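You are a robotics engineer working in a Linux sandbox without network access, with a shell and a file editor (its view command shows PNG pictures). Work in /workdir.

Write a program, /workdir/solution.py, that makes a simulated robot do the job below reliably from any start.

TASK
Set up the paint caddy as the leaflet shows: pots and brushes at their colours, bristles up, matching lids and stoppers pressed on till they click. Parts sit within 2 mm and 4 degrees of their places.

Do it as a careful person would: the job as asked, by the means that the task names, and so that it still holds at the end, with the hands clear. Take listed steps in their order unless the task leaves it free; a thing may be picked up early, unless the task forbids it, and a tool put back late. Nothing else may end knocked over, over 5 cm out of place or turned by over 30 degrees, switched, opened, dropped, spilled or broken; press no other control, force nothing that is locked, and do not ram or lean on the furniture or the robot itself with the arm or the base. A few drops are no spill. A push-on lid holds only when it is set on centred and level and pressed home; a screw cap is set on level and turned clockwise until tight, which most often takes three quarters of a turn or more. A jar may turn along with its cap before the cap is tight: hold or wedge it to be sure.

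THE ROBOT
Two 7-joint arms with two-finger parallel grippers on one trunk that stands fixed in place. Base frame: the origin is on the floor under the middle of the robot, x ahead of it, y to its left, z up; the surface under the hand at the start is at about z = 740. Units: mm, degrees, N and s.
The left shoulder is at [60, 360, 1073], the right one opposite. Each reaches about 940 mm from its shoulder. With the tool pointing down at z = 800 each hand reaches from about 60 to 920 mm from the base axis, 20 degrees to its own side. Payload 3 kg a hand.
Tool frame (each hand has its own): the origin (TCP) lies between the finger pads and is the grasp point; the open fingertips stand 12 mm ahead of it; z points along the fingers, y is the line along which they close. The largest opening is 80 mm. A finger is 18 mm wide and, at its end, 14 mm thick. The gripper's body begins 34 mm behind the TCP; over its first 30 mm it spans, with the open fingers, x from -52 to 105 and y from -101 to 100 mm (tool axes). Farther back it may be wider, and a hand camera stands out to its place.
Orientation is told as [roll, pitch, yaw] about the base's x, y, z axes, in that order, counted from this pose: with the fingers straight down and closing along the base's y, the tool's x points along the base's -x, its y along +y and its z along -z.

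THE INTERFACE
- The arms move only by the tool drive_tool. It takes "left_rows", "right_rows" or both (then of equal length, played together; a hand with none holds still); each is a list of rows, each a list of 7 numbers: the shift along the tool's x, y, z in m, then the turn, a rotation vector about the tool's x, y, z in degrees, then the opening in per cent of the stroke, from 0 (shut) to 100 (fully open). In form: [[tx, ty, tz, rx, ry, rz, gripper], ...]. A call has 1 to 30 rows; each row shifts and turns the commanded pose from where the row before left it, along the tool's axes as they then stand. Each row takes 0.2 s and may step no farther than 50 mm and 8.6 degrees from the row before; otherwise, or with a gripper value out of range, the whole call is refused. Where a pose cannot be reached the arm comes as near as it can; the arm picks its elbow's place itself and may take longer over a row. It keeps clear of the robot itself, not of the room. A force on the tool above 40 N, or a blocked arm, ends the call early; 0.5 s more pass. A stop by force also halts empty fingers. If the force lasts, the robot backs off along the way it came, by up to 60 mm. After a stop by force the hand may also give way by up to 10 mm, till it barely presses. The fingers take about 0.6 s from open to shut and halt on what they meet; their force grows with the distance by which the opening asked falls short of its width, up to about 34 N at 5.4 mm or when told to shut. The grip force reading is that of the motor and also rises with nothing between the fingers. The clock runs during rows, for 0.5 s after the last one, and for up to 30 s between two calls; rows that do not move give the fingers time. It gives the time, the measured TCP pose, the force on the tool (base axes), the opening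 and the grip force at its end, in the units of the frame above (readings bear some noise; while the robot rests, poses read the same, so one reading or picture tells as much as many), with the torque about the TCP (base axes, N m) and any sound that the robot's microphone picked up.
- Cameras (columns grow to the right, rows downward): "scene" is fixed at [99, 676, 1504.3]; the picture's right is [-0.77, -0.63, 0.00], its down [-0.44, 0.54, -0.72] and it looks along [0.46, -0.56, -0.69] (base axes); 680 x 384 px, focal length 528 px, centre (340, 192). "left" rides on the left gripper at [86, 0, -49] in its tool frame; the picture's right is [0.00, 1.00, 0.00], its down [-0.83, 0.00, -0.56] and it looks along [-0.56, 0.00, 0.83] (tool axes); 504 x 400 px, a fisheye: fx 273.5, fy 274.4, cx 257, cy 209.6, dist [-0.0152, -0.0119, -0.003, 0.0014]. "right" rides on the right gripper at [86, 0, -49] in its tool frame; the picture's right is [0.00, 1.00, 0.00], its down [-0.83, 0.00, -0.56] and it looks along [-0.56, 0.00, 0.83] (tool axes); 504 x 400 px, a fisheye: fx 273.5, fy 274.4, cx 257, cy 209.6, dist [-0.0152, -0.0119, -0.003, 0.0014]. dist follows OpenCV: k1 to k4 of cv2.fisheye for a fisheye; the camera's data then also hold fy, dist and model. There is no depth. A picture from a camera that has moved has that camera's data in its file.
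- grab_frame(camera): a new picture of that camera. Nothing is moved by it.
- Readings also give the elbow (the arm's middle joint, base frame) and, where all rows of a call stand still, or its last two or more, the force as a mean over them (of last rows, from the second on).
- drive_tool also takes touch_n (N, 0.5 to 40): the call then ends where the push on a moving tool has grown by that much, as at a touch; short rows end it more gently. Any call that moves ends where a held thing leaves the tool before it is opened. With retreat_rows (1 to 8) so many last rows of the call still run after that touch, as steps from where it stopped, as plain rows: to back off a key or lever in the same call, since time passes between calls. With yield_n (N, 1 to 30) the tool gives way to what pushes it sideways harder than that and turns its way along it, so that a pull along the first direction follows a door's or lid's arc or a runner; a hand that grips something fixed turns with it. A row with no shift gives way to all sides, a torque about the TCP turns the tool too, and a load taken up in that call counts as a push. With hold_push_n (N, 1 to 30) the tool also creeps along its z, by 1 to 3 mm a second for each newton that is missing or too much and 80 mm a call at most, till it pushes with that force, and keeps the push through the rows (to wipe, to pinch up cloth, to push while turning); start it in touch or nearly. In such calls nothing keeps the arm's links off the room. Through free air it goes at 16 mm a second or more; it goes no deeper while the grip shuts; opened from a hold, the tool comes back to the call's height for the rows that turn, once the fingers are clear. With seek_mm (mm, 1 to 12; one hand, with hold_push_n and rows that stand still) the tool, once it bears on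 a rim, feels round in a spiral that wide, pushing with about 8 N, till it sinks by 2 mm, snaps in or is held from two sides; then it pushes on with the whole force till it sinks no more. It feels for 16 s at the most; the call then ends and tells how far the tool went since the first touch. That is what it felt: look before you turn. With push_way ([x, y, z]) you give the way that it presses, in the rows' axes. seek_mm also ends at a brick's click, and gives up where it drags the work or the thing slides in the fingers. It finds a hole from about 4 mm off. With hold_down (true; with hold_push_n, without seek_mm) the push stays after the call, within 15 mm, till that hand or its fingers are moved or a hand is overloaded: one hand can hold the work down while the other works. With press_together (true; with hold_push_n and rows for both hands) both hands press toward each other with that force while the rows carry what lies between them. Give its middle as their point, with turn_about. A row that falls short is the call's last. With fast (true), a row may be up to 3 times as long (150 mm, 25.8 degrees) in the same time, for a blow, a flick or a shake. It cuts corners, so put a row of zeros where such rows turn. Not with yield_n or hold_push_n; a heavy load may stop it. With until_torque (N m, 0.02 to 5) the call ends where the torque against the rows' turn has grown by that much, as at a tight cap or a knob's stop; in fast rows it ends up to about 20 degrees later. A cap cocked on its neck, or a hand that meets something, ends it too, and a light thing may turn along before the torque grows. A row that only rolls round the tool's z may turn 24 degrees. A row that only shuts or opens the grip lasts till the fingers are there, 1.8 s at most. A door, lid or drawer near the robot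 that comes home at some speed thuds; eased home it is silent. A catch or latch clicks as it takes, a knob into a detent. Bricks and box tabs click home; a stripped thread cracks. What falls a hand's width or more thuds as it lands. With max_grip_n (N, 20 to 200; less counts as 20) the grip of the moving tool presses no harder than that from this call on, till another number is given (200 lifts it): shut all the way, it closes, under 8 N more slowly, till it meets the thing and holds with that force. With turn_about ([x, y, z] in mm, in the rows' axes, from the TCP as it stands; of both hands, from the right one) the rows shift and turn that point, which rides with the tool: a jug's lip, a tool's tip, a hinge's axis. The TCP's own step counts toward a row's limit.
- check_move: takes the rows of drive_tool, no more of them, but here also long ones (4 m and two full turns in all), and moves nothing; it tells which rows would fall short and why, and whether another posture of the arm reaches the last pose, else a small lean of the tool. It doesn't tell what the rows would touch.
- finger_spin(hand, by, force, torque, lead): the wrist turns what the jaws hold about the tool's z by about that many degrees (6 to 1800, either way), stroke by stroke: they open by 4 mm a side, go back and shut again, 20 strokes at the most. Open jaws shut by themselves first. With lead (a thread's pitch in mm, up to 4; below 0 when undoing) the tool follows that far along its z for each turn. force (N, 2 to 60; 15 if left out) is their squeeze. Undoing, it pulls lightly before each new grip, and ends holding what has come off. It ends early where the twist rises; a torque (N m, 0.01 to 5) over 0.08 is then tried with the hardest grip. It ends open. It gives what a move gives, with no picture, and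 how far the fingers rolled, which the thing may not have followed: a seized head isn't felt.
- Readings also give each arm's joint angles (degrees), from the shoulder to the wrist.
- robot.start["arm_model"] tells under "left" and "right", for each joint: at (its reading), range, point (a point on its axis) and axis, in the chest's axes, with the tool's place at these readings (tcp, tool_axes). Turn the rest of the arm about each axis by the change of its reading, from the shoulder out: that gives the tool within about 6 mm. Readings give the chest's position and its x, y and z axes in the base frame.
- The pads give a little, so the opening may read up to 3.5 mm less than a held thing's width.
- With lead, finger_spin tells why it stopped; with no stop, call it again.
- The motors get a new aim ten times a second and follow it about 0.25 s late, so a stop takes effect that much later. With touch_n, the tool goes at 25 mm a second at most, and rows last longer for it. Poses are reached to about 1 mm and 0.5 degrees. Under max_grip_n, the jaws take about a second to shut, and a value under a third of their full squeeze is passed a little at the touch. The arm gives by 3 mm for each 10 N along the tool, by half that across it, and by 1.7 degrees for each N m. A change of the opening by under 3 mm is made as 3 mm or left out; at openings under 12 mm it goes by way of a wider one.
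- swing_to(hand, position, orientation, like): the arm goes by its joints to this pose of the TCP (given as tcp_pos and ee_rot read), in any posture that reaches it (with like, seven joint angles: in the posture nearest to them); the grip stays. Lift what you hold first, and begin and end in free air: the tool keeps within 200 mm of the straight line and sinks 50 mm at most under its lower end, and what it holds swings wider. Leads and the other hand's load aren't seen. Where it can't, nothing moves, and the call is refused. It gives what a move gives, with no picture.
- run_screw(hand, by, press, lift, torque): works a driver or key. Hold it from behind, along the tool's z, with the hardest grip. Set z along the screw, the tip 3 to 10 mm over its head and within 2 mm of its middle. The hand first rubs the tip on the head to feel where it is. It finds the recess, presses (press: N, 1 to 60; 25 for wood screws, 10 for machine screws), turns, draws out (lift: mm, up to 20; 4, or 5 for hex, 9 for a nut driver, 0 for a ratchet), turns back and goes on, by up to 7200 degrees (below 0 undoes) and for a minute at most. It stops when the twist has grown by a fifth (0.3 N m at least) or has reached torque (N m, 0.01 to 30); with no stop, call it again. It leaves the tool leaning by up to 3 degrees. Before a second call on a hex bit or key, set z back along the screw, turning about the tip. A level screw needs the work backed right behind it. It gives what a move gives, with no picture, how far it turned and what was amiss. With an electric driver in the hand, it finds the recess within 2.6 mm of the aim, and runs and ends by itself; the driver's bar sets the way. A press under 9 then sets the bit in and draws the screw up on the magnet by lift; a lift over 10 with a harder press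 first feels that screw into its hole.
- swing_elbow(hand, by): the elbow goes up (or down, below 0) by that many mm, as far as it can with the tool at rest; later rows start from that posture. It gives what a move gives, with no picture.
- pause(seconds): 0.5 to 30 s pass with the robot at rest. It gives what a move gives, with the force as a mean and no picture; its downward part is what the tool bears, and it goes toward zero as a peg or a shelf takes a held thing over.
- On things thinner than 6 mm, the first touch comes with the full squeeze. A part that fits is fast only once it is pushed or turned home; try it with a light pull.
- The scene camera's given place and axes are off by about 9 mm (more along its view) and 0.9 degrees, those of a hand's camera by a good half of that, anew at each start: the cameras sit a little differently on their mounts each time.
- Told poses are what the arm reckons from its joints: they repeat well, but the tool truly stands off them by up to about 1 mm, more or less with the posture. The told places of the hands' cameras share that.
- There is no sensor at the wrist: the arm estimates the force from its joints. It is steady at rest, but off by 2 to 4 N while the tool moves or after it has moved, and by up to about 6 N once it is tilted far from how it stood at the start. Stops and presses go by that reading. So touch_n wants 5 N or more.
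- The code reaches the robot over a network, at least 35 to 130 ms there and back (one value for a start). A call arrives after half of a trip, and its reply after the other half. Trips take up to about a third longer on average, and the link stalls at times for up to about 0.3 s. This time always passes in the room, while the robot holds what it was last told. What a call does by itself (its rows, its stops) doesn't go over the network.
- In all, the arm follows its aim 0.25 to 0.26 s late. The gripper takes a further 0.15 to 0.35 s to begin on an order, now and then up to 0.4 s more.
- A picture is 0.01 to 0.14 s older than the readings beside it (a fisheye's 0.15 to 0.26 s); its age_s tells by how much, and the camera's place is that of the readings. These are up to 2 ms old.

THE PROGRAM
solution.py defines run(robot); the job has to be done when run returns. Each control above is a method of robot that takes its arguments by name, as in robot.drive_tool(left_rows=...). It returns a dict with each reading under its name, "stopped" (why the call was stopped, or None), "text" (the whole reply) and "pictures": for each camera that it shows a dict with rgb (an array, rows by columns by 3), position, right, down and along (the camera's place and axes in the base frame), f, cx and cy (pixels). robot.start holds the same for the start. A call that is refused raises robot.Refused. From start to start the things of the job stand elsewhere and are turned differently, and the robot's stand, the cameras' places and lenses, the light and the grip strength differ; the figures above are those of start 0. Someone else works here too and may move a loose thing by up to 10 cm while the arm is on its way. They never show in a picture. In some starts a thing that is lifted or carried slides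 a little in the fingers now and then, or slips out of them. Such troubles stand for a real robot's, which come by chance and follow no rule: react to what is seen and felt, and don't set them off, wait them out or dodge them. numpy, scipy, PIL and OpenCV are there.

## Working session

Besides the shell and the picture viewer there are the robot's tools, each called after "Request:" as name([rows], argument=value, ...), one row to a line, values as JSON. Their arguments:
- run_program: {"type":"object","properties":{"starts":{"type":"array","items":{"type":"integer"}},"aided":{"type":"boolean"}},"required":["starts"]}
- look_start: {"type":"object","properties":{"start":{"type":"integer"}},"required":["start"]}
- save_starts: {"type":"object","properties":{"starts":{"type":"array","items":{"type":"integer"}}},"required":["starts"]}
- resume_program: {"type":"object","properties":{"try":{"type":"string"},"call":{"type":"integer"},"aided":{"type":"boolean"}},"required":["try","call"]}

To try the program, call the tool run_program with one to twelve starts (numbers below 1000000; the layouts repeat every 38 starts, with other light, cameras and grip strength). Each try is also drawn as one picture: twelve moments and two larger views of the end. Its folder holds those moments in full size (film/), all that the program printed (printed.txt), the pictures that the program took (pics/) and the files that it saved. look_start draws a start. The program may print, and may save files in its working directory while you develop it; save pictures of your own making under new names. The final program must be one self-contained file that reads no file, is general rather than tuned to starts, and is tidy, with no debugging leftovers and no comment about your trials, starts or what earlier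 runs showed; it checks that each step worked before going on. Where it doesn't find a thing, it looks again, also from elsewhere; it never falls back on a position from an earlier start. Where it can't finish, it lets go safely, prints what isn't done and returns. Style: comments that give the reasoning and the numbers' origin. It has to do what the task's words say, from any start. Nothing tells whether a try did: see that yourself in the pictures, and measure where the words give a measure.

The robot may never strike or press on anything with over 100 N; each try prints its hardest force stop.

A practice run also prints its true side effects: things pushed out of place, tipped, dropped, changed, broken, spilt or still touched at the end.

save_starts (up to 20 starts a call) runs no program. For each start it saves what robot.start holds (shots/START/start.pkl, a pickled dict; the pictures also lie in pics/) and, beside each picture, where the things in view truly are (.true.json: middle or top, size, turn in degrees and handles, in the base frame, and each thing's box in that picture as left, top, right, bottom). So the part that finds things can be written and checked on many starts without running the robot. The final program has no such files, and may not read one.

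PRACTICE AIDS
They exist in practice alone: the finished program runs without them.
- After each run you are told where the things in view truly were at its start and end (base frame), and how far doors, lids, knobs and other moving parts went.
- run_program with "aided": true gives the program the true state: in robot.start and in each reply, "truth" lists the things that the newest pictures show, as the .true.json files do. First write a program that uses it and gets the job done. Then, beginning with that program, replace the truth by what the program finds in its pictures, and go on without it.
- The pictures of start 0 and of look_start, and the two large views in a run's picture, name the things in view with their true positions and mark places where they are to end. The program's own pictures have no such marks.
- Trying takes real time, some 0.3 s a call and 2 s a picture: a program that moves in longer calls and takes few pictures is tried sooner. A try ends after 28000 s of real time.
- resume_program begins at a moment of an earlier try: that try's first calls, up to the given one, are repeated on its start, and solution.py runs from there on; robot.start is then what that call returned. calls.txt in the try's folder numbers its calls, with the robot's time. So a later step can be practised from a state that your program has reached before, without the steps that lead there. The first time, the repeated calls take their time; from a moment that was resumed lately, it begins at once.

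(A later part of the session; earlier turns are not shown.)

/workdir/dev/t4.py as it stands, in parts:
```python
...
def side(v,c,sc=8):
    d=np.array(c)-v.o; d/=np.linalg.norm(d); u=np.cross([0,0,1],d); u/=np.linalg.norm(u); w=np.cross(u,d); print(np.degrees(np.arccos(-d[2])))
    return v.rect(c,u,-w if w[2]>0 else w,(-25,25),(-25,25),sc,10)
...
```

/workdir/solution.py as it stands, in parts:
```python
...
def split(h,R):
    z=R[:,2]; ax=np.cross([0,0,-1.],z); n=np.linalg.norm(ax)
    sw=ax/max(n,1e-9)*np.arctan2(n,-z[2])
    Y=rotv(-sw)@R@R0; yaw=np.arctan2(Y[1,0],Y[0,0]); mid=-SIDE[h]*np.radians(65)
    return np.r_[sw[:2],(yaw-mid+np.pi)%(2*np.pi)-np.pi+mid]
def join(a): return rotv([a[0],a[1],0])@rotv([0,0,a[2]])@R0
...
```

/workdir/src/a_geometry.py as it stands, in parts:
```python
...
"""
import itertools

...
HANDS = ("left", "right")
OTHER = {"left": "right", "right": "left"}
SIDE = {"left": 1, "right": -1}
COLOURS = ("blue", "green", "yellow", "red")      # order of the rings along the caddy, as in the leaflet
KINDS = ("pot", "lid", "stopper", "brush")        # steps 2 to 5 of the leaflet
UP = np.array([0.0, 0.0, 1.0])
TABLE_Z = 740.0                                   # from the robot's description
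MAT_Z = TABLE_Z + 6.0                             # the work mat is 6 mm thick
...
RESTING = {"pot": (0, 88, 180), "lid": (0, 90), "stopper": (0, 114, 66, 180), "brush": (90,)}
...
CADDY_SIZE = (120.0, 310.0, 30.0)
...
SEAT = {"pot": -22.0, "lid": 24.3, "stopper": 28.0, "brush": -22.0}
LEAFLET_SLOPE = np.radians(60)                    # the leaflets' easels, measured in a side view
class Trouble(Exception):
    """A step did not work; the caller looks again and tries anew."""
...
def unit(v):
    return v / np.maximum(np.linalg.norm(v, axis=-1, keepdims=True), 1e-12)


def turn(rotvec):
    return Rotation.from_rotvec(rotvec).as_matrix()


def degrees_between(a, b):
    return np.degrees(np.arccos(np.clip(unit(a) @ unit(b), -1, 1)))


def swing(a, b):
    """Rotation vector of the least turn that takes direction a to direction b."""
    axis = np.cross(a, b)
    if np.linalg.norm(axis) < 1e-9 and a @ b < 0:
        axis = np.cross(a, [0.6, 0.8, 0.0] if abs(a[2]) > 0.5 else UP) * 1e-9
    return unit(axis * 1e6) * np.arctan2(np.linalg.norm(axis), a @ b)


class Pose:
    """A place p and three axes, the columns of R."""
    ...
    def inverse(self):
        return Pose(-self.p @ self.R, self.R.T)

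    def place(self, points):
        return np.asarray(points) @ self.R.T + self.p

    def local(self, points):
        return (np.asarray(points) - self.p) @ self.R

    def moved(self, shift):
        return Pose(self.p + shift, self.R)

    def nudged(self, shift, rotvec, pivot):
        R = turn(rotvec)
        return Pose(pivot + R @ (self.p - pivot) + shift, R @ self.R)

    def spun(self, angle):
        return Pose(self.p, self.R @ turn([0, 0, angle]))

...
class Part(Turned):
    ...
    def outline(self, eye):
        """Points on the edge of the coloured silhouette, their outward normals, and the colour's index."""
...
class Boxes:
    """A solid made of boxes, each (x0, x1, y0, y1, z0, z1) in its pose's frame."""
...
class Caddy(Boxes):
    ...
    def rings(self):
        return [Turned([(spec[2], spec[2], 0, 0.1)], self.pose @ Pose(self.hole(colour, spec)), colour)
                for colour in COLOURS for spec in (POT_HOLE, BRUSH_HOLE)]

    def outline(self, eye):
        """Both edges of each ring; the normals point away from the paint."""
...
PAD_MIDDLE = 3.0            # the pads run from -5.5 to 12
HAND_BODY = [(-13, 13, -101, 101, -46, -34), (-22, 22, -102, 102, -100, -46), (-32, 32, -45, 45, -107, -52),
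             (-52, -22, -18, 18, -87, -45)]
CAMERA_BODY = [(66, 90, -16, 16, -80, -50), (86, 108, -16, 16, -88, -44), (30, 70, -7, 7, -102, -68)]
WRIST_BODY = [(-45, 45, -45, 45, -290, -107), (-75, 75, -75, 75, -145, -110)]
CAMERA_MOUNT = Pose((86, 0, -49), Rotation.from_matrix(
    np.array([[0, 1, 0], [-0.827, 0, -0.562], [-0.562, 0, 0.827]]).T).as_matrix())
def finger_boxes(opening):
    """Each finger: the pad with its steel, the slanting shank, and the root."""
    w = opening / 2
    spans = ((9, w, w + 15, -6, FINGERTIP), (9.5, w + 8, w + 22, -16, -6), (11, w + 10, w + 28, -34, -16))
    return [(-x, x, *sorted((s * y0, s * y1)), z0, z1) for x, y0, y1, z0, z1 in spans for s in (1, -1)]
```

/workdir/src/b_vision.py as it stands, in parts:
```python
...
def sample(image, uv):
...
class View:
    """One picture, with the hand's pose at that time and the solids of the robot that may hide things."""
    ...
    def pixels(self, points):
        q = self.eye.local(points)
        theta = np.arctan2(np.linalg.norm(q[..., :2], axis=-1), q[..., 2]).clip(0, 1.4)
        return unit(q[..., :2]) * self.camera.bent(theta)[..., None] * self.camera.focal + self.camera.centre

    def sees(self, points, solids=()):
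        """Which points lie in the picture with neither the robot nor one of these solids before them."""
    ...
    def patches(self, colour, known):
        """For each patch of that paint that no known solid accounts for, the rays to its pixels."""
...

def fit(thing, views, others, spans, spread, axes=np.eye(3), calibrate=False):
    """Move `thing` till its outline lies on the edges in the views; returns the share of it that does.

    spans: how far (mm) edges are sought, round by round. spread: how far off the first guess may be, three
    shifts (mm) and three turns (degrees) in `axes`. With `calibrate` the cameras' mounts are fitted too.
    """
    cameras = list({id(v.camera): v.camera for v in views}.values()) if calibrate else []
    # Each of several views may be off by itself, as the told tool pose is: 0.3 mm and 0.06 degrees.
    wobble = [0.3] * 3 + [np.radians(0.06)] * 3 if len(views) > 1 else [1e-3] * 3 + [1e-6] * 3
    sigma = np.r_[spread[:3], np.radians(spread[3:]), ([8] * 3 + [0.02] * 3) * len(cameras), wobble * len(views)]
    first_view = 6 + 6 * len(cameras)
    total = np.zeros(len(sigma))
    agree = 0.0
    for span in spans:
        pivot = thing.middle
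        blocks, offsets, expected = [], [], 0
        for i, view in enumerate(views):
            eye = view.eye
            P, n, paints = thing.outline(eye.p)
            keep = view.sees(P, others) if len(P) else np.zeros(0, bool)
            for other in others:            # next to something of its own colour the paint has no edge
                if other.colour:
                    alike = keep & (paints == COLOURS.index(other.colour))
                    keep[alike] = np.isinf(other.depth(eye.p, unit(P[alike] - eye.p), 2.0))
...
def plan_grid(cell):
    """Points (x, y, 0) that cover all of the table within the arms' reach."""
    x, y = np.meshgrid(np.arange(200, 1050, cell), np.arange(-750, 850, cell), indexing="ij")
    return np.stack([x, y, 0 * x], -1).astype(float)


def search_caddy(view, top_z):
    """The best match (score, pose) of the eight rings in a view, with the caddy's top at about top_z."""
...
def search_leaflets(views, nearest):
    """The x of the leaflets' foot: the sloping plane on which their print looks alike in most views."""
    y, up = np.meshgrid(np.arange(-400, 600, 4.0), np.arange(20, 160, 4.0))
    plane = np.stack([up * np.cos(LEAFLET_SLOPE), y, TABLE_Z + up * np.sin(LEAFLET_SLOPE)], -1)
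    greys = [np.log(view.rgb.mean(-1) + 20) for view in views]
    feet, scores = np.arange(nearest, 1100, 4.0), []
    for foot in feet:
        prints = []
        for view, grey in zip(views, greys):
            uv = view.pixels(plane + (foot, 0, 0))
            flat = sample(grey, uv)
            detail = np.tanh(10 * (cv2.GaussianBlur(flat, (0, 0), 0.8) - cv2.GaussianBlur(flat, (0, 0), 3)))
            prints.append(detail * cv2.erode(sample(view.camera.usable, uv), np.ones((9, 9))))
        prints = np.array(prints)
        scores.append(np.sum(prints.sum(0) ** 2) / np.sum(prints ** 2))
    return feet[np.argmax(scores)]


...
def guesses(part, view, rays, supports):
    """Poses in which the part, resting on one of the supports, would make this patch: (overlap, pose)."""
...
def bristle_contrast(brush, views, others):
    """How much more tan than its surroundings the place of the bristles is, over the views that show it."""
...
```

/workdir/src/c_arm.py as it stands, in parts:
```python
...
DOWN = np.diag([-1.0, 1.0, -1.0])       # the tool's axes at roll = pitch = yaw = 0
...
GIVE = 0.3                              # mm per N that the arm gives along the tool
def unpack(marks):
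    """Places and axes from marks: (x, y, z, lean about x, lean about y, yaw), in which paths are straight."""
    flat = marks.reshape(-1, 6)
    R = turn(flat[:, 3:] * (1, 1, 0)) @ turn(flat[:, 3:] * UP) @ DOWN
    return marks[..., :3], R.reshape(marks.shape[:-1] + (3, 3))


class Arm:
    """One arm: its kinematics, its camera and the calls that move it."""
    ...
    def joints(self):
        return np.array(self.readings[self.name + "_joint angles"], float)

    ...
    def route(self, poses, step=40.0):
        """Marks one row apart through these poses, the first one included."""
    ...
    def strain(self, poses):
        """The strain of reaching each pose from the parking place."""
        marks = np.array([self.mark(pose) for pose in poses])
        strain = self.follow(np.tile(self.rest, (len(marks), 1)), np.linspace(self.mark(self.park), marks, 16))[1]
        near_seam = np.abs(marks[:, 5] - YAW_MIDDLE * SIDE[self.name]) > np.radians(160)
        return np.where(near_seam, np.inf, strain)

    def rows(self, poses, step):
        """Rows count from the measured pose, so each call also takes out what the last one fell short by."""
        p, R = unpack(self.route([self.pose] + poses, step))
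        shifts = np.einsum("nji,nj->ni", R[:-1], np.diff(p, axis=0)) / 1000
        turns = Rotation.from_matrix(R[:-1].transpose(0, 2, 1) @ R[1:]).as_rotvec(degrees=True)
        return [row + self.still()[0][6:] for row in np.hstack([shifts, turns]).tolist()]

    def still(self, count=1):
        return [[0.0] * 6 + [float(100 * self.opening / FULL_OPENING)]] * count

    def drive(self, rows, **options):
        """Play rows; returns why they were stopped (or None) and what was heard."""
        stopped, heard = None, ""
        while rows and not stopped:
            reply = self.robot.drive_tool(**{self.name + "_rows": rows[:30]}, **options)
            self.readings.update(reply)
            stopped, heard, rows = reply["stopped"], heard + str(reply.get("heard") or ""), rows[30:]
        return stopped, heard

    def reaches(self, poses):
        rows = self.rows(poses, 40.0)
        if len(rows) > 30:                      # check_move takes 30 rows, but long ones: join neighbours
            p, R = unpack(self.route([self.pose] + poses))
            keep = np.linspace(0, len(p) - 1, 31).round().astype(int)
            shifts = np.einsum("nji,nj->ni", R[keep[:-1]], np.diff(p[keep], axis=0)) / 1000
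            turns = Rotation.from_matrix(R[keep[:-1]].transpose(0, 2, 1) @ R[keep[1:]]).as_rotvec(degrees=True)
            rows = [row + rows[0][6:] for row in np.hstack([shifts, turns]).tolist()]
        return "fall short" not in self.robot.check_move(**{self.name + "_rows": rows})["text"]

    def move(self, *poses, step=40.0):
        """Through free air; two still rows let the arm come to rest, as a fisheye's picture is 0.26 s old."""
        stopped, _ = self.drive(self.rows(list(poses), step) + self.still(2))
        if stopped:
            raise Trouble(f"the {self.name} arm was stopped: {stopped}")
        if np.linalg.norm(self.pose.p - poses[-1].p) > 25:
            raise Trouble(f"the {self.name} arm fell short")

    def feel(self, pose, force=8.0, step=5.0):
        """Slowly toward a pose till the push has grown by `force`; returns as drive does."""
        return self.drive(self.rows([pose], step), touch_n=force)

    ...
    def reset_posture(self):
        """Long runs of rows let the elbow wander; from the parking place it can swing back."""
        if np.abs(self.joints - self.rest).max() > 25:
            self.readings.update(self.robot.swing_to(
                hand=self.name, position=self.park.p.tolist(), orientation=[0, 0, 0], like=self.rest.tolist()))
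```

```bash
cd /workdir && python - <<'E'
b=open('src/b_vision.py').read()
b=b.replace('''def fit(thing, views, others, spans, spread, axes=np.eye(3), calibrate=False):''','''def fit(thing, views, others, spans, spread, frame=None, calibrate=False):''')
b=b.replace('''    shifts (mm) and three turns (degrees) in `axes`. With `calibrate` the cameras' mounts are fitted too.''','''    shifts (mm) and three turns (degrees) in `frame`, or else in base axes about the thing's middle.
    With `calibrate` the cameras' mounts are fitted too.''')
b=b.replace('''        pivot = thing.middle
''','''        pivot, axes = (frame.p, frame.R) if frame else (thing.middle, np.eye(3))
''')
b=b.replace("np.arange(nearest, 1100, 4.0)","np.arange(nearest, 1100, 6.0)")
open('src/b_vision.py','w').write(b)
c=open('src/c_arm.py').read()
c=c.replace('''heard + str(reply.get("heard") or ""), rows[30:]
''','''heard + str(reply.get("heard") or ""), rows[30:]
        if self.load:
            self.load.pose = self.pose @ self.load.hold
''')
old=c[c.index('    def rows(self, poses, step):'):c.index('    def still(')]
c=c.replace(old,'''    def rows(self, poses, step, most=None):
        """Rows count from the measured pose, so each call also takes out what the last one fell short by."""
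        marks = self.route([self.pose] + list(poses), step)
        if most and len(marks) > most + 1:
            marks = marks[np.linspace(0, len(marks) - 1, most + 1).round().astype(int)]
        p, R = unpack(marks)
        shifts = np.einsum("nji,nj->ni", R[:-1], np.diff(p, axis=0)) / 1000
        turns = Rotation.from_matrix(R[:-1].transpose(0, 2, 1) @ R[1:]).as_rotvec(degrees=True)
        return [row + self.still()[0][6:] for row in np.hstack([shifts, turns]).tolist()]

''')
old=c[c.index('    def reaches('):c.index('    def move(')]
c=c.replace(old,'''    def reaches(self, poses):
        reply = self.robot.check_move(**{self.name + "_rows": self.rows(poses, 40.0, most=30)})
        return "fall short" not in reply["text"]

''')
c=c.replace("self.rows(list(poses), step)","self.rows(poses, step)")
open('src/c_arm.py','w').write(c)
E
cat > src/d_scene.py <<'E'


# ------------------------------------------------------------------------------------------------- scene

ROOM_CAP = 40.0             # more room than this makes no difference
GOOD_FIT = 0.5              # right poses have 0.7 or more of their outline on edges, wrong ones under 0.4
# The rack under a brush, in the brush's frame with x up: its floor and two notched rails; measured in pictures.
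RACK = [(-18.5, -14, -25, 25, 27.5, 89.5), (-18.5, 0.5, -25, 25, 27.5, 37.5), (-18.5, 0.5, -25, 25, 79.5, 89.5)]


def x_up(pose):
    """The same pose of a turned part, rolled so that its x is as upright as can be."""
    return pose.spun(np.arctan2(pose.R[2, 1], pose.R[2, 0]))


class Scene:
    """What is known of the table and of the things on it. A part whose pose is None has to be sought."""
    CELL = 5.0

    def __init__(self):
        self.caddy = None
        self.parts = [Part(kind, colour) for kind in KINDS for colour in COLOURS]
        self.rack = []
        self.leaflet_x = np.inf
        self.grid = plan_grid(self.CELL) + TABLE_Z * UP
        self.bare = np.zeros(self.grid.shape[:2], bool)

    def part(self, kind, colour):
        return self.parts[KINDS.index(kind) * len(COLOURS) + COLOURS.index(colour)]

    def solids(self, *skip):
        return [s for s in [self.caddy] + self.parts if s and s.pose and s not in skip]

    def map_table(self, views):
        """Mark where the views show the bare, pale green table."""
        seen, green = np.zeros((2,) + self.bare.shape)
        for view in views:
            near = np.linalg.norm(self.grid - view.eye.p, axis=-1) < 480
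            near[near] = view.sees(self.grid[near], self.solids())
            r, g, b = sample(view.rgb, view.pixels(self.grid[near])).T
            seen[near] += 1
            green[near] += (r > 0.62 * g) & (r < 0.92 * g) & (b > 0.62 * g) & (b < 0.93 * g)
        bare = cv2.medianBlur((green > 0.5 * seen).astype(np.uint8), 5)
        self.bare = np.where(seen > 0, bare > 0, self.bare)

    def floor(self, points):
        """The mat's height, or the table's where it is bare for 10 mm round."""
        clear = cv2.erode(self.bare.astype(np.uint8), np.ones((5, 5))).astype(np.float32)
        return MAT_Z - (MAT_Z - TABLE_Z) * sample(clear, ((points - self.grid[0, 0]) / self.CELL)[..., 1::-1])

    def room(self, points, margins, solids):
        """The least room in each set of points (sets, n, 3) beyond the margin that each point asks for."""
        x, _, z = np.moveaxis(points, -1, 0)
        # The floor is known better than the things, so the fingertips may come four times closer to it.
        room = np.minimum(4 * (z - self.floor(points) - 2 * margins), ROOM_CAP)
        leaflet = (self.leaflet_x - x) * np.sin(LEAFLET_SLOPE) + (z - TABLE_Z) * np.cos(LEAFLET_SLOPE)
        room = np.minimum(room, leaflet - 4 - margins)
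        margins = np.broadcast_to(margins, room.shape)
        squares = np.sum(points ** 2, -1)
        for solid in solids:
            middle = solid.middle
            near = squares - 2 * points @ middle < (solid.extent + ROOM_CAP) ** 2 - middle @ middle
            room[near] = np.minimum(room[near], solid.gap(points[near]) - margins[near])
        return room.min(-1)

    def free_spot(self, part):
        """A bare piece of table for this part that both hands reach, as far from other things as need be."""
        room = cv2.distanceTransform(np.pad(self.bare, 1).astype(np.uint8), cv2.DIST_L2, 5)[1:-1, 1:-1] * self.CELL
        room = room - part.length / 2 * (part.kind == "brush") - part.radius
        for solid in self.solids(part) + self.rack:
            room = np.minimum(room, solid.gap(self.grid + 10 * UP) - part.extent - 25)
        cost = np.linalg.norm(self.grid[..., :2] - (470, 0), axis=-1) + 4 * (35 - room).clip(0)
        cost[room < 8] = np.inf
        at = np.unravel_index(cost.argmin(), cost.shape)
        return self.grid[at] if cost[at] < 400 else None

    def set_caddy(self, pose):
        self.caddy.pose = pose
        for part in self.parts:
            if part.home:
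                part.pose = self.caddy.seat(part)

    def is_gone(self, thing, views):
        """Whether near views that should show the thing's paint show none."""
        painted = []
        for view in views:
            P, n, paints = thing.outline(view.eye.p)
            P = P - 2.5 * n
            seen = view.sees(P, self.solids(thing)) & (np.linalg.norm(P - view.eye.p, axis=1) < 330)
            for k in np.unique(paints[seen]):
                painted.extend(sample(view.paint[k], view.pixels(P[seen & (paints == k)])) > 0.1)
        return len(painted) > 40 and np.mean(painted) < 0.45

    def refit(self, part, views, ignore=None):
        """Fit a resting part from a rough pose in the nearest views; returns how well it fits."""
        others = self.solids(part, ignore)
        probe = part.pose.place([(0, 0, 0), (0, 0, part.painted[-1][3])])
        views = sorted((v for v in views if v.sees(probe, others).any()),
                       key=lambda v: np.linalg.norm(v.eye.p - part.middle))[:5]
        if len(views) < 2:
            return 0.0
        agree = fit(part, views, others, [8, 5, 3], [8, 8, 4, 7, 7, 7])
        if agree < 0.2:
            return 0.0
        tilt = 7.0
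        if degrees_between(part.pose.z, UP) < 3.5:              # within the fit's error of standing level
            part.pose, tilt = part.pose.nudged(0, swing(part.pose.z, UP), part.middle), 0.01
        agree = fit(part, views, others, [2, 1.2], [3, 3, 3, tilt, tilt, 5])
        lowest = part.pose.place(part.skin())[:, 2].min()
        supported = TABLE_Z - 5 < lowest < MAT_Z + 24 or 0 < self.caddy.gap(part.middle) + 20 < 110
        return agree if supported else 0.0

    def search(self, part, views):
        """Look for a part among the patches of its colour that nothing else accounts for."""
        lost, part.pose = part.pose, None
        known = [s for s in self.solids() + self.caddy.rings() if s.colour == part.colour]
        top = self.caddy.pose.p[2]
        candidates = []
        for view in views:
            for rays in view.patches(part.colour, known):
                supports = [MAT_Z - 2] + [MAT_Z + 12] * (part.kind == "brush")
                if np.isfinite(self.caddy.depth(view.eye.p, rays.mean(0))):
                    supports += [top] + [top + SEAT[part.kind] + 5] * (part.kind != "brush")
                candidates += guesses(part, view, rays, supports)
        best, tried = (GOOD_FIT, None), []
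        for _, pose in sorted(candidates, key=lambda c: -c[0] - 0.1 * (c[1].z[2] > 0.9)):
            trial = part.at(pose)
            if trial.middle[0] > self.leaflet_x or any(
                    np.linalg.norm(trial.middle - t.middle) < 7 and degrees_between(pose.z, t.pose.z) < 20
                    for t in tried):
                continue
            tried.append(part.at(pose))
            agree = self.refit(trial, views) + 0.05 * (trial.pose.z[2] > 0.9)
            if agree > best[0]:
                best = (agree, trial.pose)
            if best[0] > 0.85 or len(tried) > 14:
                break
        part.pose = best[1]
        if part.pose and part.kind == "brush":
            self.orient_brush(part, views)
        return part.pose is not None

    def orient_brush(self, brush, views):
        """The handle looks alike both ways round; the bristles tell which end is which."""
        flipped = brush.at(brush.pose @ Pose(brush.painted[-1][3] * UP, DOWN))
        others = self.solids(brush)
        if bristle_contrast(flipped, views, others) > bristle_contrast(brush, views, others):
            brush.pose = flipped.pose
        on_rack = abs(brush.middle[2] - MAT_Z - 18.5) < 4 and abs(brush.pose.z[2]) < 0.1
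        if on_rack and all(np.linalg.norm(piece.pose.p - brush.pose.p) > 20 for piece in self.rack):
            self.rack.append(Boxes(RACK, x_up(brush.pose)))

    def notice_changes(self, views):
        """Loose parts may be moved at any time: forget those that are gone, and seek them in these views."""
        for part in self.parts:
            if part.pose and not part.home and not part.hold and self.is_gone(part, views):
                self.search(part, views)
E
cat > src/e_job.py <<'E'


# ---------------------------------------------------------------------------------------------- planning

# Opening of the jaws round each part: 7 to 9 mm to spare on each side.
OPENING = {"pot": 68.0, "lid": 74.0, "stopper": 32.0, "brush": 27.0}
# Heights on the part that the fingertips may reach down to when it is to be put in: a pot by its top, a lid
# by its skirt, a stopper by the knob just over its flange, a brush by its ferrule.
FINGERTIP_AT = {"pot": (37,), "lid": (3, 8), "stopper": (11.5,), "brush": (103,)}
# Heights at which a part may be taken when it has to change hands, which leave the above places free.
HANDLE_AT = {"pot": (14,), "lid": (7.5,), "stopper": (1,), "brush": (58, 49, 12)}
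# How far a part goes in from its first touch, and the gap above that from which the camera sees past it.
ENTRY = {"pot": 22.0, "lid": 12.0, "stopper": 9.0, "brush": 22.0}
HOVER = {"pot": 70.0, "lid": 55.0, "stopper": 45.0, "brush": 40.0}
STAND_OFF = 75.0            # from here the hand's camera looks straight at what it is about to grip
PASS_COST, RELAY_COST = 2.0, 3.5


class Grip:
    """A way to hold a part: its pose in the tool frame, and whether it can be put in from there."""

    def __init__(self, hold, placing, cost=0.0):
        self.hold, self.placing, self.cost = hold, placing, cost


def grips(kind):
    def hold(height, degrees, depth):
        R = turn([0, np.pi - np.radians(degrees), 0])           # at 0 degrees the part's top faces the palm
        return Pose(depth * UP - R[:, 2] * height, R)

    found = []
    for (rank, tip), degrees in itertools.product(enumerate(FINGERTIP_AT[kind]), (0, 15, -15, 30, -30)):
        corner = 9 * (np.cos(np.radians(degrees)) + abs(np.sin(np.radians(degrees))))       # of the 18 mm pad
        found.append(Grip(hold(tip + corner, degrees, PAD_MIDDLE), True, rank + abs(degrees) / 30))
    for (rank, height), depth, degrees in itertools.product(
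            enumerate(HANDLE_AT[kind]), (PAD_MIDDLE, 7.5), (*range(-165, -59, 15), *range(60, 181, 15))):
        found.append(Grip(hold(height, degrees, depth), False, 0.4 * rank + 0.1 * (depth - PAD_MIDDLE)))
    return found


def crowding(room):
    """The cost of having so little room: nothing from 14 mm on, impossible under 2 mm."""
    return np.where(room < 2, np.inf, ((14 - room).clip(0) / 6) ** 2)


@functools.lru_cache
def hand_skin(opening):
    """Points on the hand, and the margin each asks for: the body's shape is known less well than the fingers'."""
    fingers = Boxes(finger_boxes(opening), Pose()).skin(6.0)
    body = np.vstack([Boxes(HAND_BODY + CAMERA_BODY, Pose()).skin(14.0), Boxes(WRIST_BODY, Pose()).skin(30.0)])
    return np.vstack([fingers, body]), np.r_[np.zeros(len(fingers)), np.full(len(body), 5.0)]


def aligned(tool, hold, goal):
    """The tool pose nearest to `tool` that has the held part at `goal`, whatever its roll."""
    held = tool @ hold
    return tool.nudged(goal.p - held.p, swing(held.z, goal.z), held.p)


def centred(hold):
    """Shutting jaws bring a round part into the plane between them."""
    return Pose(hold.p * (1, 0, 1), turn([0, np.arctan2(hold.z[0], hold.z[2]), 0]))


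class Planner:
    """Chooses poses by their cost: strain of the arm, lack of room, lean of the tool."""

    def __init__(self, scene, arms):
        self.scene, self.arms = scene, arms

    def other(self, arm):
        return self.arms[OTHER[arm.name]]

    def room(self, tools, opening, skip=None, load=None, more=()):
        points, margins = hand_skin(opening)
        if load:
            skin = load.hold.place(load.skin(8.0))
            points, margins = np.vstack([points, skin]), np.r_[margins, np.zeros(len(skin))]
        solids = self.scene.solids(skip, load) + self.scene.rack + list(more)
        return self.scene.room(np.array([tool.place(points) for tool in tools]), margins, solids)

    def stances(self, arm, part, pose, options):
        """For each grip the best (cost, tool pose) with the part at `pose`."""
        upright = x_up(pose)
        tools = [(grip, upright.spun(roll) @ grip.hold.inverse())
                 for grip in options for roll in np.radians(range(0, 360, 15))]
        tools = [(grip, tool) for grip, tool in tools if tool.z[2] < -0.64]         # leaning 50 degrees at most
        best = dict.fromkeys(options, (np.inf, None))
        if not tools:
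            return best
        cost = np.maximum(arm.strain([tool for _, tool in tools]),
                          arm.strain([tool.moved(90 * UP) for _, tool in tools]))
        # Jaws that close level centre the part; others push it along the table.
        cost += [(degrees_between(t.z, -UP) / 35) ** 2 + (t.R[2, 1] / 0.25) ** 2 for _, t in tools]
        able = np.flatnonzero(np.isfinite(cost))
        if len(able):
            cost[able] += crowding(self.room([tools[i][1] for i in able], OPENING[part.kind], part))
        for i in able:
            grip, tool = tools[i]
            if cost[i] < best[grip][0]:
                best[grip] = (cost[i], tool)
        return best

    def seatings(self, arm, part, options):
        placing = [grip for grip in options if grip.placing]
        return self.stances(arm, part, self.scene.caddy.seat(part), placing)

    def takeovers(self, part, hold, seatings):
        """Ways for the other hand to take a part held so: (cost, its grip, its tool in the giver's frame)."""
        points, margins = hand_skin(OPENING[part.kind])
        giver = Boxes(finger_boxes(OPENING[part.kind]) + finger_boxes(2 * part.radius - 6)
                      + HAND_BODY + CAMERA_BODY + WRIST_BODY, Pose())
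        found = []
        for grip, (seating, _) in seatings.items():
            for quarter in range(4 if np.isfinite(seating) else 0):
                tool = hold.spun(quarter * np.pi / 2) @ grip.hold.inverse()
                if tool.z[2] < 0.3:                     # the wrists need 75 degrees between them
                    room = np.min(giver.gap(tool.place(points)) - margins)
                    # Crossed jaws are better: each pair then centres the part along the other's pads.
                    found.append((seating + grip.cost + crowding(room) + 0.5 * (quarter % 2 == 0), grip, tool))
        return sorted((f for f in found if np.isfinite(f[0])), key=lambda f: f[0])

    def meeting(self, giver, part, takeovers):
        """Where the two hands meet, as low as there is room: (cost, grip, giver's tool, taker's tool)."""
        taker, options = self.other(giver), []
        across = np.array([0.0, -SIDE[giver.name], 0.0])
        for cost, grip, relative in takeovers[:4]:
            for degrees in range(0, 360, 20):
                R = turn(np.radians(degrees) * across) @ turn(swing(unit(UP - relative.z), across))
                for x, z in itertools.product((440, 540), (880, 940, 1000)):
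                    give = Pose((x, 0, z) - R @ relative.p / 2, R)
                    take = give @ relative
                    if max(give.z[2], take.z[2]) < 0.1:
                        options.append((cost + (z - 880) / 120 + 2 + give.z[2] + take.z[2], grip, give, take))
        if not options:
            return np.inf, None, None, None
        cost = np.array([option[0] for option in options])
        for arm, k in ((giver, 2), (taker, 3)):
            for back in (0, STAND_OFF):
                able = np.flatnonzero(np.isfinite(cost))
                if len(able):
                    tools = [options[i][k].moved(-back * options[i][k].z) for i in able]
                    cost[able] += arm.strain(tools) / 2
                    cost[able] += crowding(self.room(tools, OPENING[part.kind], part) - 20)
        return (cost.min(),) + options[cost.argmin()][1:]

    def set_downs(self, arm, part, options):
        """For each grip the best (cost, tool pose) to leave the part on a free spot, upright if it can stand."""
        best = dict.fromkeys(options, (np.inf, None))
        spot = self.scene.free_spot(part)
        if spot is None:
            return best
        lying = RESTING[part.kind][part.kind != "brush"]
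        for tilt, yaw in [(0, 0)] * (part.kind != "brush") + [(lying, yaw) for yaw in range(0, 360, 45)]:
            pose = Pose(spot, turn(np.radians(yaw) * UP) @ turn([0, np.radians(tilt), 0]))
            middle = pose.p + pose.z * part.length / 2
            pose = pose.moved((spot - middle) * (1, 1, 0) + (TABLE_Z - pose.place(part.skin())[:, 2].min()) * UP)
            fitting = [grip for grip in options if (grip.placing and part.kind != "brush") == (tilt == 0)]
            for grip, stance in self.stances(arm, part, pose, fitting).items():
                best[grip] = min(best[grip], stance, key=lambda s: s[0])
        return best

    def pick(self, part, may_relay):
        """The cheapest way to take up a part, counting what has to follow: (arm, grip, tool pose, next step)."""
        options = grips(part.kind)
        seatings = {arm: self.seatings(arm, part, options) for arm in self.arms.values()}
        least = min(cost for found in seatings.values() for cost, _ in found.values())
        plans = [(np.inf,)]
        for arm in self.arms.values():
            takes = [(cost + grip.cost, grip, tool)
                     for grip, (cost, tool) in self.stances(arm, part, part.pose, options).items() if tool]
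            takes.sort(key=lambda take: take[0])
            plans += [(cost + seatings[arm][grip][0], arm, grip, tool, "insert")
                      for cost, grip, tool in takes if grip.placing]
            for cost, grip, tool in takes[:12]:
                if not grip.placing and cost + least + PASS_COST < min(plan[0] for plan in plans):
                    plans += [(cost + PASS_COST + takeover[0], arm, grip, tool, "pass")
                              for takeover in self.takeovers(part, grip.hold, seatings[self.other(arm)])[:1]]
            extra = RELAY_COST + least + PASS_COST * (part.kind == "brush")
            if may_relay and takes and takes[0][0] + extra < min(plan[0] for plan in plans):
                downs = self.set_downs(arm, part, [grip for _, grip, _ in takes[:8]])
                plans += [(cost + extra + downs[grip][0], arm, grip, tool, "relay") for cost, grip, tool in takes[:8]]
        best = min(plans, key=lambda plan: plan[0])
        if np.isinf(best[0]):
            raise Trouble("no hand has the reach and the room for it")
        return best[1:]

    def viewpoint(self, arm, point, distance, unlike=(), variety=35.0):
        """The best (cost, tool pose) to look at a point from, the camera turned well away from `unlike`."""
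        tools = []
        for yaw, pitch in itertools.product(np.radians(range(0, 360, 30)), np.radians((-15, 5, 25))):
            R = turn(yaw * UP) @ turn([0, pitch, 0]) @ DOWN
            tools.append(Pose(point - R @ (CAMERA_MOUNT.z * distance + CAMERA_MOUNT.p), R))
        cost = arm.strain(tools) + crowding(self.room(tools, arm.opening, load=arm.load) - 15)
        for i, tool in enumerate(tools):
            eye, mark = tool @ CAMERA_MOUNT, arm.mark(tool) - arm.mark(arm.pose)
            cost[i] += np.linalg.norm(mark[:3]) / 600 + np.linalg.norm(mark[3:]) / 4
            cost[i] += sum((max(variety - degrees_between(eye.z, way), 0) / 12) ** 2 for way in unlike)
            cost[i] += 3 * any(s.depth(eye.p, eye.z) < distance - 45 for s in self.scene.solids(arm.load))
        return cost.min(), tools[cost.argmin()]

    def path(self, arm, goal):
        """Up, across and down, as low as leaves 20 mm of room; None if there is no such way."""
        points = hand_skin(arm.opening)[0]
        if arm.load:
            points = np.vstack([points, arm.load.hold.place(arm.load.skin())])
        for height in (825, 860, 900, 940, 990, 1040):          # the first clears a pot that has not been seen
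            way = [pose.moved(max(height - pose.place(points)[:, 2].min(), 0) * UP) for pose in (arm.pose, goal)]
            tools = [Pose(p, R) for p, R in zip(*unpack(arm.route(way, 25.0)))]
            room = self.room(tools, arm.opening, load=arm.load, more=self.other(arm).solids())
            if room.min() > 20 and arm.reaches(way + [goal]):
                return way + [goal]
        return None


# --------------------------------------------------------------------------------------------------- job

class Job:
    def __init__(self, robot):
        self.robot = robot
        readings = dict(robot.start)
        self.arms = {hand: Arm(robot, hand, readings) for hand in HANDS}
        self.scene = Scene()
        self.planner = Planner(self.scene, self.arms)

    # ---- moving and looking

    def travel(self, arm, goal):
        other = self.planner.other(arm)
        if goal is not arm.park and not other.load:
            self.park(other)
        path = self.planner.path(arm, goal)
        if path is None and goal is not arm.park:
            self.park(arm)
            path = self.planner.path(arm, goal)
        if path is None:
            raise Trouble(f"the {arm.name} arm finds no way")
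        arm.move(*path)

    def park(self, arm):
        if np.linalg.norm(arm.pose.p - arm.park.p) > 30:
            self.travel(arm, arm.park)
        arm.reset_posture()

    def view(self, arm, picture):
        return View(arm.camera, picture["rgb"], arm.pose, arm.solids()[:2] + self.planner.other(arm).solids())

    def look(self, arm):
        return self.view(arm, self.robot.grab_frame(camera=arm.name)["pictures"][arm.name])

    def look_at(self, point, distance, arm=None, unlike=(), variety=35.0):
        """A view of the point as a list, which is empty if no hand can get one."""
        arms = [arm] if arm else [a for a in self.arms.values() if not a.load]
        (cost, tool), arm = min(((self.planner.viewpoint(a, point, distance, unlike, variety), a) for a in arms),
                                key=lambda option: option[0][0])
        if np.isinf(cost):
            return []
        self.travel(arm, tool)
        return [self.look(arm)]

    def sweep(self, around):
        """Views of the whole table from two sides of each spot, the spots nearest to `around` first."""
        spots = [np.array([x, y, MAT_Z]) for x in (400, 580, 760) for y in (-360, -130, 100, 330, 520)]
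        for spot in sorted(spots, key=lambda s: np.linalg.norm(s - around)):
            views = self.look_at(spot, 320)
            yield views + self.look_at(spot, 320, unlike=[view.eye.z for view in views])

    # ---- finding things

    def find_caddy(self, views):
        more = self.sweep(self.scene.caddy.pose.p if self.scene.caddy else np.array([550, 100, MAT_Z]))
        while views is not None:
            matches = [search_caddy(view, MAT_Z + CADDY_SIZE[2]) for view in views]
            score, pose = max(matches, key=lambda match: match[0], default=(0, None))
            if score > 0.27:                        # the rings score 0.3 and more, other patterns under 0.25
                return pose
            views = next(more, None)
        raise Trouble("the caddy is nowhere to be seen")

    def survey(self):
        """Find the caddy, calibrate the cameras on it, then find the leaflets, the parts and the bare table."""
        scene = self.scene
        first = [self.view(arm, self.robot.start["pictures"][arm.name]) for arm in self.arms.values()]
        caddy = scene.caddy = Caddy(self.find_caddy(first))
        # Till they are measured, the leaflets are taken to stand right behind the caddy.
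        scene.leaflet_x = caddy.pose.place(caddy.skin(400))[:, 0].max() + 20
        views = []
        for arm in self.arms.values():
            # A camera's shift and turn on its mount only come apart if the views differ in way and distance.
            for along, distance in ((0, 300), (60, 230), (-60, 230), (0, 210), (-80, 260), (80, 260)):
                unlike = [view.eye.z for view in views if view.camera is arm.camera]
                views += self.look_at(caddy.pose.place((0, along, 0)), distance, arm, unlike, 45.0)
                if len(views) == 1:
                    caddy.pose = self.find_caddy(views)
        for spans in ([10, 8, 6], [4, 3], [2, 1.5, 1]):
            agree = fit(caddy, views, [], spans, [20, 20, 5, 3, 3, 5], calibrate=True)
        if agree < 0.7:
            raise Trouble("the views of the caddy do not agree")
        scene.leaflet_x = search_leaflets(first + views, scene.leaflet_x - 20)
        for y, arm in ((-200, "right"), (-50, "right"), (200, "left"), (380, "left")):
            views += self.look_at(np.array([scene.leaflet_x - 130, y, MAT_Z]), 300, self.arms[arm])
        for part in scene.parts:
            scene.search(part, views + first)
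        scene.map_table(views + first)

    def find(self, part, around):
        for views in self.sweep(around):
            self.scene.notice_changes(views)
            self.scene.map_table(views)
            if self.scene.search(part, views):
                return
        raise Trouble("it is nowhere to be seen")

    def check_caddy(self, view):
        """The caddy as this view shows it; if it has been moved it is measured anew, and None is returned."""
        scene = self.scene
        seen = Caddy(scene.caddy.pose)
        agree = fit(seen, [view], scene.solids(scene.caddy), [4, 2, 1], [3, 3, 0.3, 0.2, 0.2, 1])
        ends = np.array([(0, -120, 0), (0, 120, 0)])
        if agree > 0.4 and np.abs(seen.pose.place(ends) - scene.caddy.pose.place(ends)).max() < 2.5:
            return seen
        raise Trouble(f"caddy moved {agree} {seen.pose.p}")

    # ---- handling a part

    def close_on(self, arm, part):
        """Shut the jaws and check by their opening that they hold the part."""
        arm.grip(0)
        hold = centred(arm.pose.inverse() @ part.pose)
        height = hold.local(PAD_MIDDLE * UP)[2]
        widths = [2 * r for r0, r1, h0, h1 in part.cones if h0 - 12 < height < h1 + 12 for r in (r0, r1)]
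        if not any(-4 < arm.width - width < 2.5 for width in widths):       # the pads give by up to 3.5 mm
            arm.grip(OPENING[part.kind])
            raise Trouble(f"the jaws did not meet it")
        return hold

    def approach(self, arm, tool, way):
        """Feel the way to a grip against `way`; the second leg takes out the error of the first."""
        for back in (10, 0):
            for force in (8.0, 12.0):               # the force reading drifts by some newtons, so ask twice
                stopped, _ = arm.feel(tool.moved(back * way), force, step=10.0)
                if not stopped:
                    break
            if stopped and np.linalg.norm(arm.pose.p - tool.p) > 4:
                arm.move(arm.pose.moved(STAND_OFF * way), step=15.0)
                raise Trouble("the fingers met something on their way")
        if stopped:
            arm.move(arm.pose.moved(1.0 * way))

    def take_up(self, part, may_relay):
        """Look at the part from two sides, grip it and lift it; returns the arm, its grip and the next step."""
        scene = self.scene
        arm, grip, tool, step = self.planner.pick(part, may_relay)
        if abs(arm.joints[2]) > 50:
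            self.park(arm)
        arm.grip(OPENING[part.kind])
        believed = part.at(part.pose)
        way = part.pose.z if part.pose.z[2] > 0.9 else UP
        above = tool.moved(STAND_OFF * way)
        views = self.look_at(part.middle, 200, arm, [(above @ CAMERA_MOUNT).z])
        self.travel(arm, above)
        views.append(self.look(arm))
        if scene.refit(part, views) < GOOD_FIT:
            scene.search(part, views)
        scene.notice_changes(views)
        if part.pose is None or np.linalg.norm(part.middle - believed.middle) > 15 \
                or degrees_between(part.pose.z, believed.pose.z) > 15:
            raise Trouble("it is not where it was")
        tool = aligned(tool, grip.hold, part.pose)
        way = part.pose.z if part.pose.z[2] > 0.9 else UP
        if self.planner.room([tool], arm.opening, part)[0] < 0:
            raise Trouble("there is less room round it than it seemed")
        arm.move(tool.moved(STAND_OFF * way))
        self.approach(arm, tool, way)
        part.hold, arm.load = self.close_on(arm, part), part
        arm.move(arm.pose.moved(35 * way), step=12.0)
        return arm, grip, step

    def let_go(self, arm, way, distance):
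        """Ease off, open, and draw back along `way`."""
        part = arm.load
        push = arm.force @ way
        if push > 6:
            arm.move(arm.pose.moved(GIVE * (push - 3) * way))
        arm.load = part.hold = None
        arm.grip(OPENING[part.kind])
        arm.move(arm.pose.moved(15 * way), arm.pose.moved(distance * way), step=15.0)

    def measure_hold(self, arm, views):
        """How the part really sits in the fingers: it may have slid along them or swung between them."""
        part = arm.load
        trial = part.at(part.pose)
        agree = fit(trial, views, self.scene.solids(part), [7, 4, 2, 1], [1.5, 0.5, 3, 0.7, 4, 0.7], arm.pose)
        if agree < 0.3:
            raise Trouble("it does not sit in the fingers as it should")
        part.pose, part.hold = trial.pose, arm.pose.inverse() @ trial.pose

    def hand_over(self, giver):
        """Pass the part to the other hand, which takes it so that it can be put in; returns that arm."""
        part, taker = giver.load, self.planner.other(giver)
        seatings = self.planner.seatings(taker, part, grips(part.kind))
        cost, grip, give, take = self.planner.meeting(giver, part, self.planner.takeovers(part, part.hold, seatings))
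        if np.isinf(cost):
            raise Trouble("the hands find no way to pass it")
        self.travel(giver, give)
        taker.grip(OPENING[part.kind])
        self.travel(taker, take.moved(-STAND_OFF * take.z))
        self.measure_hold(giver, [self.look(giver), self.look(taker)])
        take = aligned(take, grip.hold, part.pose)
        taker.move(take.moved(-0.6 * STAND_OFF * take.z))
        self.approach(taker, take, -take.z)
        hold = self.close_on(taker, part)
        giver.load = None
        part.hold, taker.load = hold, part
        giver.grip(OPENING[part.kind])
        giver.move(giver.pose.moved(-STAND_OFF * giver.pose.z), step=20.0)
        self.park(giver)
        return taker

    def set_down(self, arm, placing):
        part = arm.load
        grip = Grip(part.hold, placing)
        _, tool = self.planner.set_downs(arm, part, [grip])[grip]
        if tool is None:
            raise Trouble("there is no free spot to leave it on")
        self.travel(arm, tool.moved(30 * UP))
        arm.feel(tool.moved(-6 * UP), 6.0, step=3.0)
        self.let_go(arm, UP, STAND_OFF)

    def insert(self, arm):
        part, scene = arm.load, self.scene
        grip = Grip(part.hold, True)
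        _, tool = self.planner.seatings(arm, part, [grip])[grip]
        if tool is None:
            raise Trouble("the hand cannot bring it to its place")
        entry = ENTRY[part.kind]
        self.travel(arm, tool.moved((entry + HOVER[part.kind]) * scene.caddy.pose.z))
        view = self.look(arm)
        self.measure_hold(arm, [view])
        seat = self.check_caddy(view).seat(part)
        tool = aligned(tool, part.hold, seat)
        arm.move(tool.moved((entry + 22) * seat.z), step=20.0)
        for gap in (12, 5):
            arm.feel(tool.moved((entry + gap) * seat.z))
        if part.kind in ("lid", "stopper"):
            _, heard = arm.feel(tool.moved(-14 * seat.z), 28.0, step=2.0)
        else:
            _, heard = arm.feel(tool.moved(-8 * seat.z), 7.0, step=3.0)
        short = (part.pose.p - seat.p) @ seat.z
        print(part, "short", short, heard, arm.force)
        if short > 5:
            arm.move(tool.moved((entry + 25) * seat.z), step=10.0)
            raise Trouble("it did not go in")
        self.let_go(arm, seat.z, STAND_OFF + 20)
        part.home, part.pose = True, scene.caddy.seat(part)

    def finish(self, part):
        last_seen = self.scene.caddy.pose.p
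        relays = 0
        for _ in range(6):
            try:
                arm = next((a for a in self.arms.values() if a.load is part), None)
                if arm is None:
                    if part.pose is None:
                        self.find(part, last_seen)
                    last_seen = part.middle
                    arm, grip, step = self.take_up(part, relays < 2)
                    if step == "relay":
                        relays += 1
                        self.set_down(arm, grip.placing)
                        continue
                    if step == "pass":
                        arm = self.hand_over(arm)
                self.insert(arm)
                return
            except Trouble as trouble:
                print(f"{part}: {trouble}")
                raise


def run(robot):
    job = Job(robot)
    job.survey()
    for part in job.scene.parts:
        job.finish(part)
    for arm in job.arms.values():
        job.park(arm)
E
sed -i 's/^import itertools/import functools\nimport itertools/' src/a_geometry.py
cat > dev/dbg.py <<'E'


# ======================= development wrapper (never part of the final file)
import pickle as _pk, time as _time, traceback as _tb
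np.set_printoptions(suppress=True, precision=1, linewidth=200)
_NAMES = {"pot": "non-spill pot", "lid": "funnel lid", "stopper": "pot stopper", "brush": "chubby brush"}
class _Rec:
    def __init__(s, robot):
        s.r, s.start, s.Refused, s.log, s.truth, s.n, s.clock = robot, robot.start, robot.Refused, [("start", {}, robot.start)], robot.start.get("truth"), 0, 0
    def __getattr__(s, name):
        def call(**k):
            r = getattr(s.r, name)(**k)
            s.n += 1; s.log.append((name, k, r)); s.clock = r.get("clock", s.clock)
            if r.get("truth"): s.truth = r["truth"]
            odd = [l for l in r["text"].split("\n") if name != "grab_frame" and not l.startswith(("clock", "left_", "right_", "chest", "stops so far", "every row")) and "joints allow" not in l and "changed by as much" not in l]
            if odd: print("   [%d %s]" % (s.n, name), " | ".join(odd)[:330])
            return r
        return call
_rec = None
def _true(part, fresh=False):
    if not _rec.truth: return ""
    T = [t for t in _rec.truth if t["name"] == _NAMES[part.kind]]
    if not T: return "no truth"
    t = min(T, key=lambda t: np.linalg.norm(np.array(t["centre"]) - part.middle))
    return "err %s tilt %.0f/%s" % (part.middle - t["centre"], degrees_between(part.pose.z, UP), t["tilt"])
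def _after(cls, name, f):
    orig = getattr(cls, name)
    def g(self, *a, **k):
        t = _time.process_time(); r = orig(self, *a, **k); f(self, r, _time.process_time() - t, *a, **k); return r
    setattr(cls, name, g)
_fit = fit; _last = [0]
def fit(*a, **k):
    _last[0] = _fit(*a, **k); return _last[0]
def _say(*a): print("%4d %5.0fs" % (_rec.n, _rec.clock), *a)
def _sv(job, r, t):
    s = job.scene; _say("survey cpu %.0f" % t, "caddy", s.caddy.pose.p, "tilt %.1f" % degrees_between(s.caddy.pose.z, UP), "leaflet", s.leaflet_x, "rack", len(s.rack))
    for p in s.parts:
        if not p.pose: print("     NOT FOUND", p)
        elif VERBOSE or (p.kind != "brush" and p.pose.z[2] < 0.99) or (p.kind == "brush" and p.pose.z[0] < 0.99): print("    ", p, p.middle, np.round(p.pose.z, 2).tolist(), _true(p))
    cv2.imwrite("bare.png", s.bare.astype("u1") * 255)
VERBOSE = False
_after(Job, "survey", _sv)
_after(Planner, "pick", lambda s, r, t, part, *a: _say("PLAN", part, part.middle, r[0].name, r[3], "phi %.0f" % np.degrees(np.arctan2(r[1].hold.z[0], -r[1].hold.z[2])), "lean/yaw", np.degrees(r[0].mark(r[2])[3:]).round(), "cpu %.1f" % t))
_after(Job, "close_on", lambda s, r, t, arm, part: _say("  grip", arm.name, arm.width, _true(part), "hold", r.p))
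_after(Job, "measure_hold", lambda s, r, t, arm, v: _say("  hold", arm.load.hold.p, "axis", np.degrees(arm.load.hold.z[:2]), "agree %.2f" % _last[0], _true(arm.load)))
_after(Job, "check_caddy", lambda s, r, t, v: _say("  caddy", r and r.pose.p - s.scene.caddy.pose.p, "agree %.2f" % _last[0]))
_run = run
def run(robot):
    global _rec
    _rec = _Rec(robot)
    try: _run(_rec)
    except Exception: print(_tb.format_exc()[-1500:])
    finally:
        _say("END cpu %.0f" % _time.process_time()); _pk.dump(_rec.log, open("log.pk", "wb"))
E
cat > dev/mk.sh <<'E'
#!/bin/bash
cd /workdir; cat src/*.py dev/dbg.py "$@" > solution.py; python -m py_compile solution.py
E
chmod +x dev/mk.sh; echo "VERBOSE = True" > /tmp/v.py; dev/mk.sh /tmp/v.py; df -h /workdir | tail -1
```

```text
/dev/vda        252G  1.7G   80G   2% /
```

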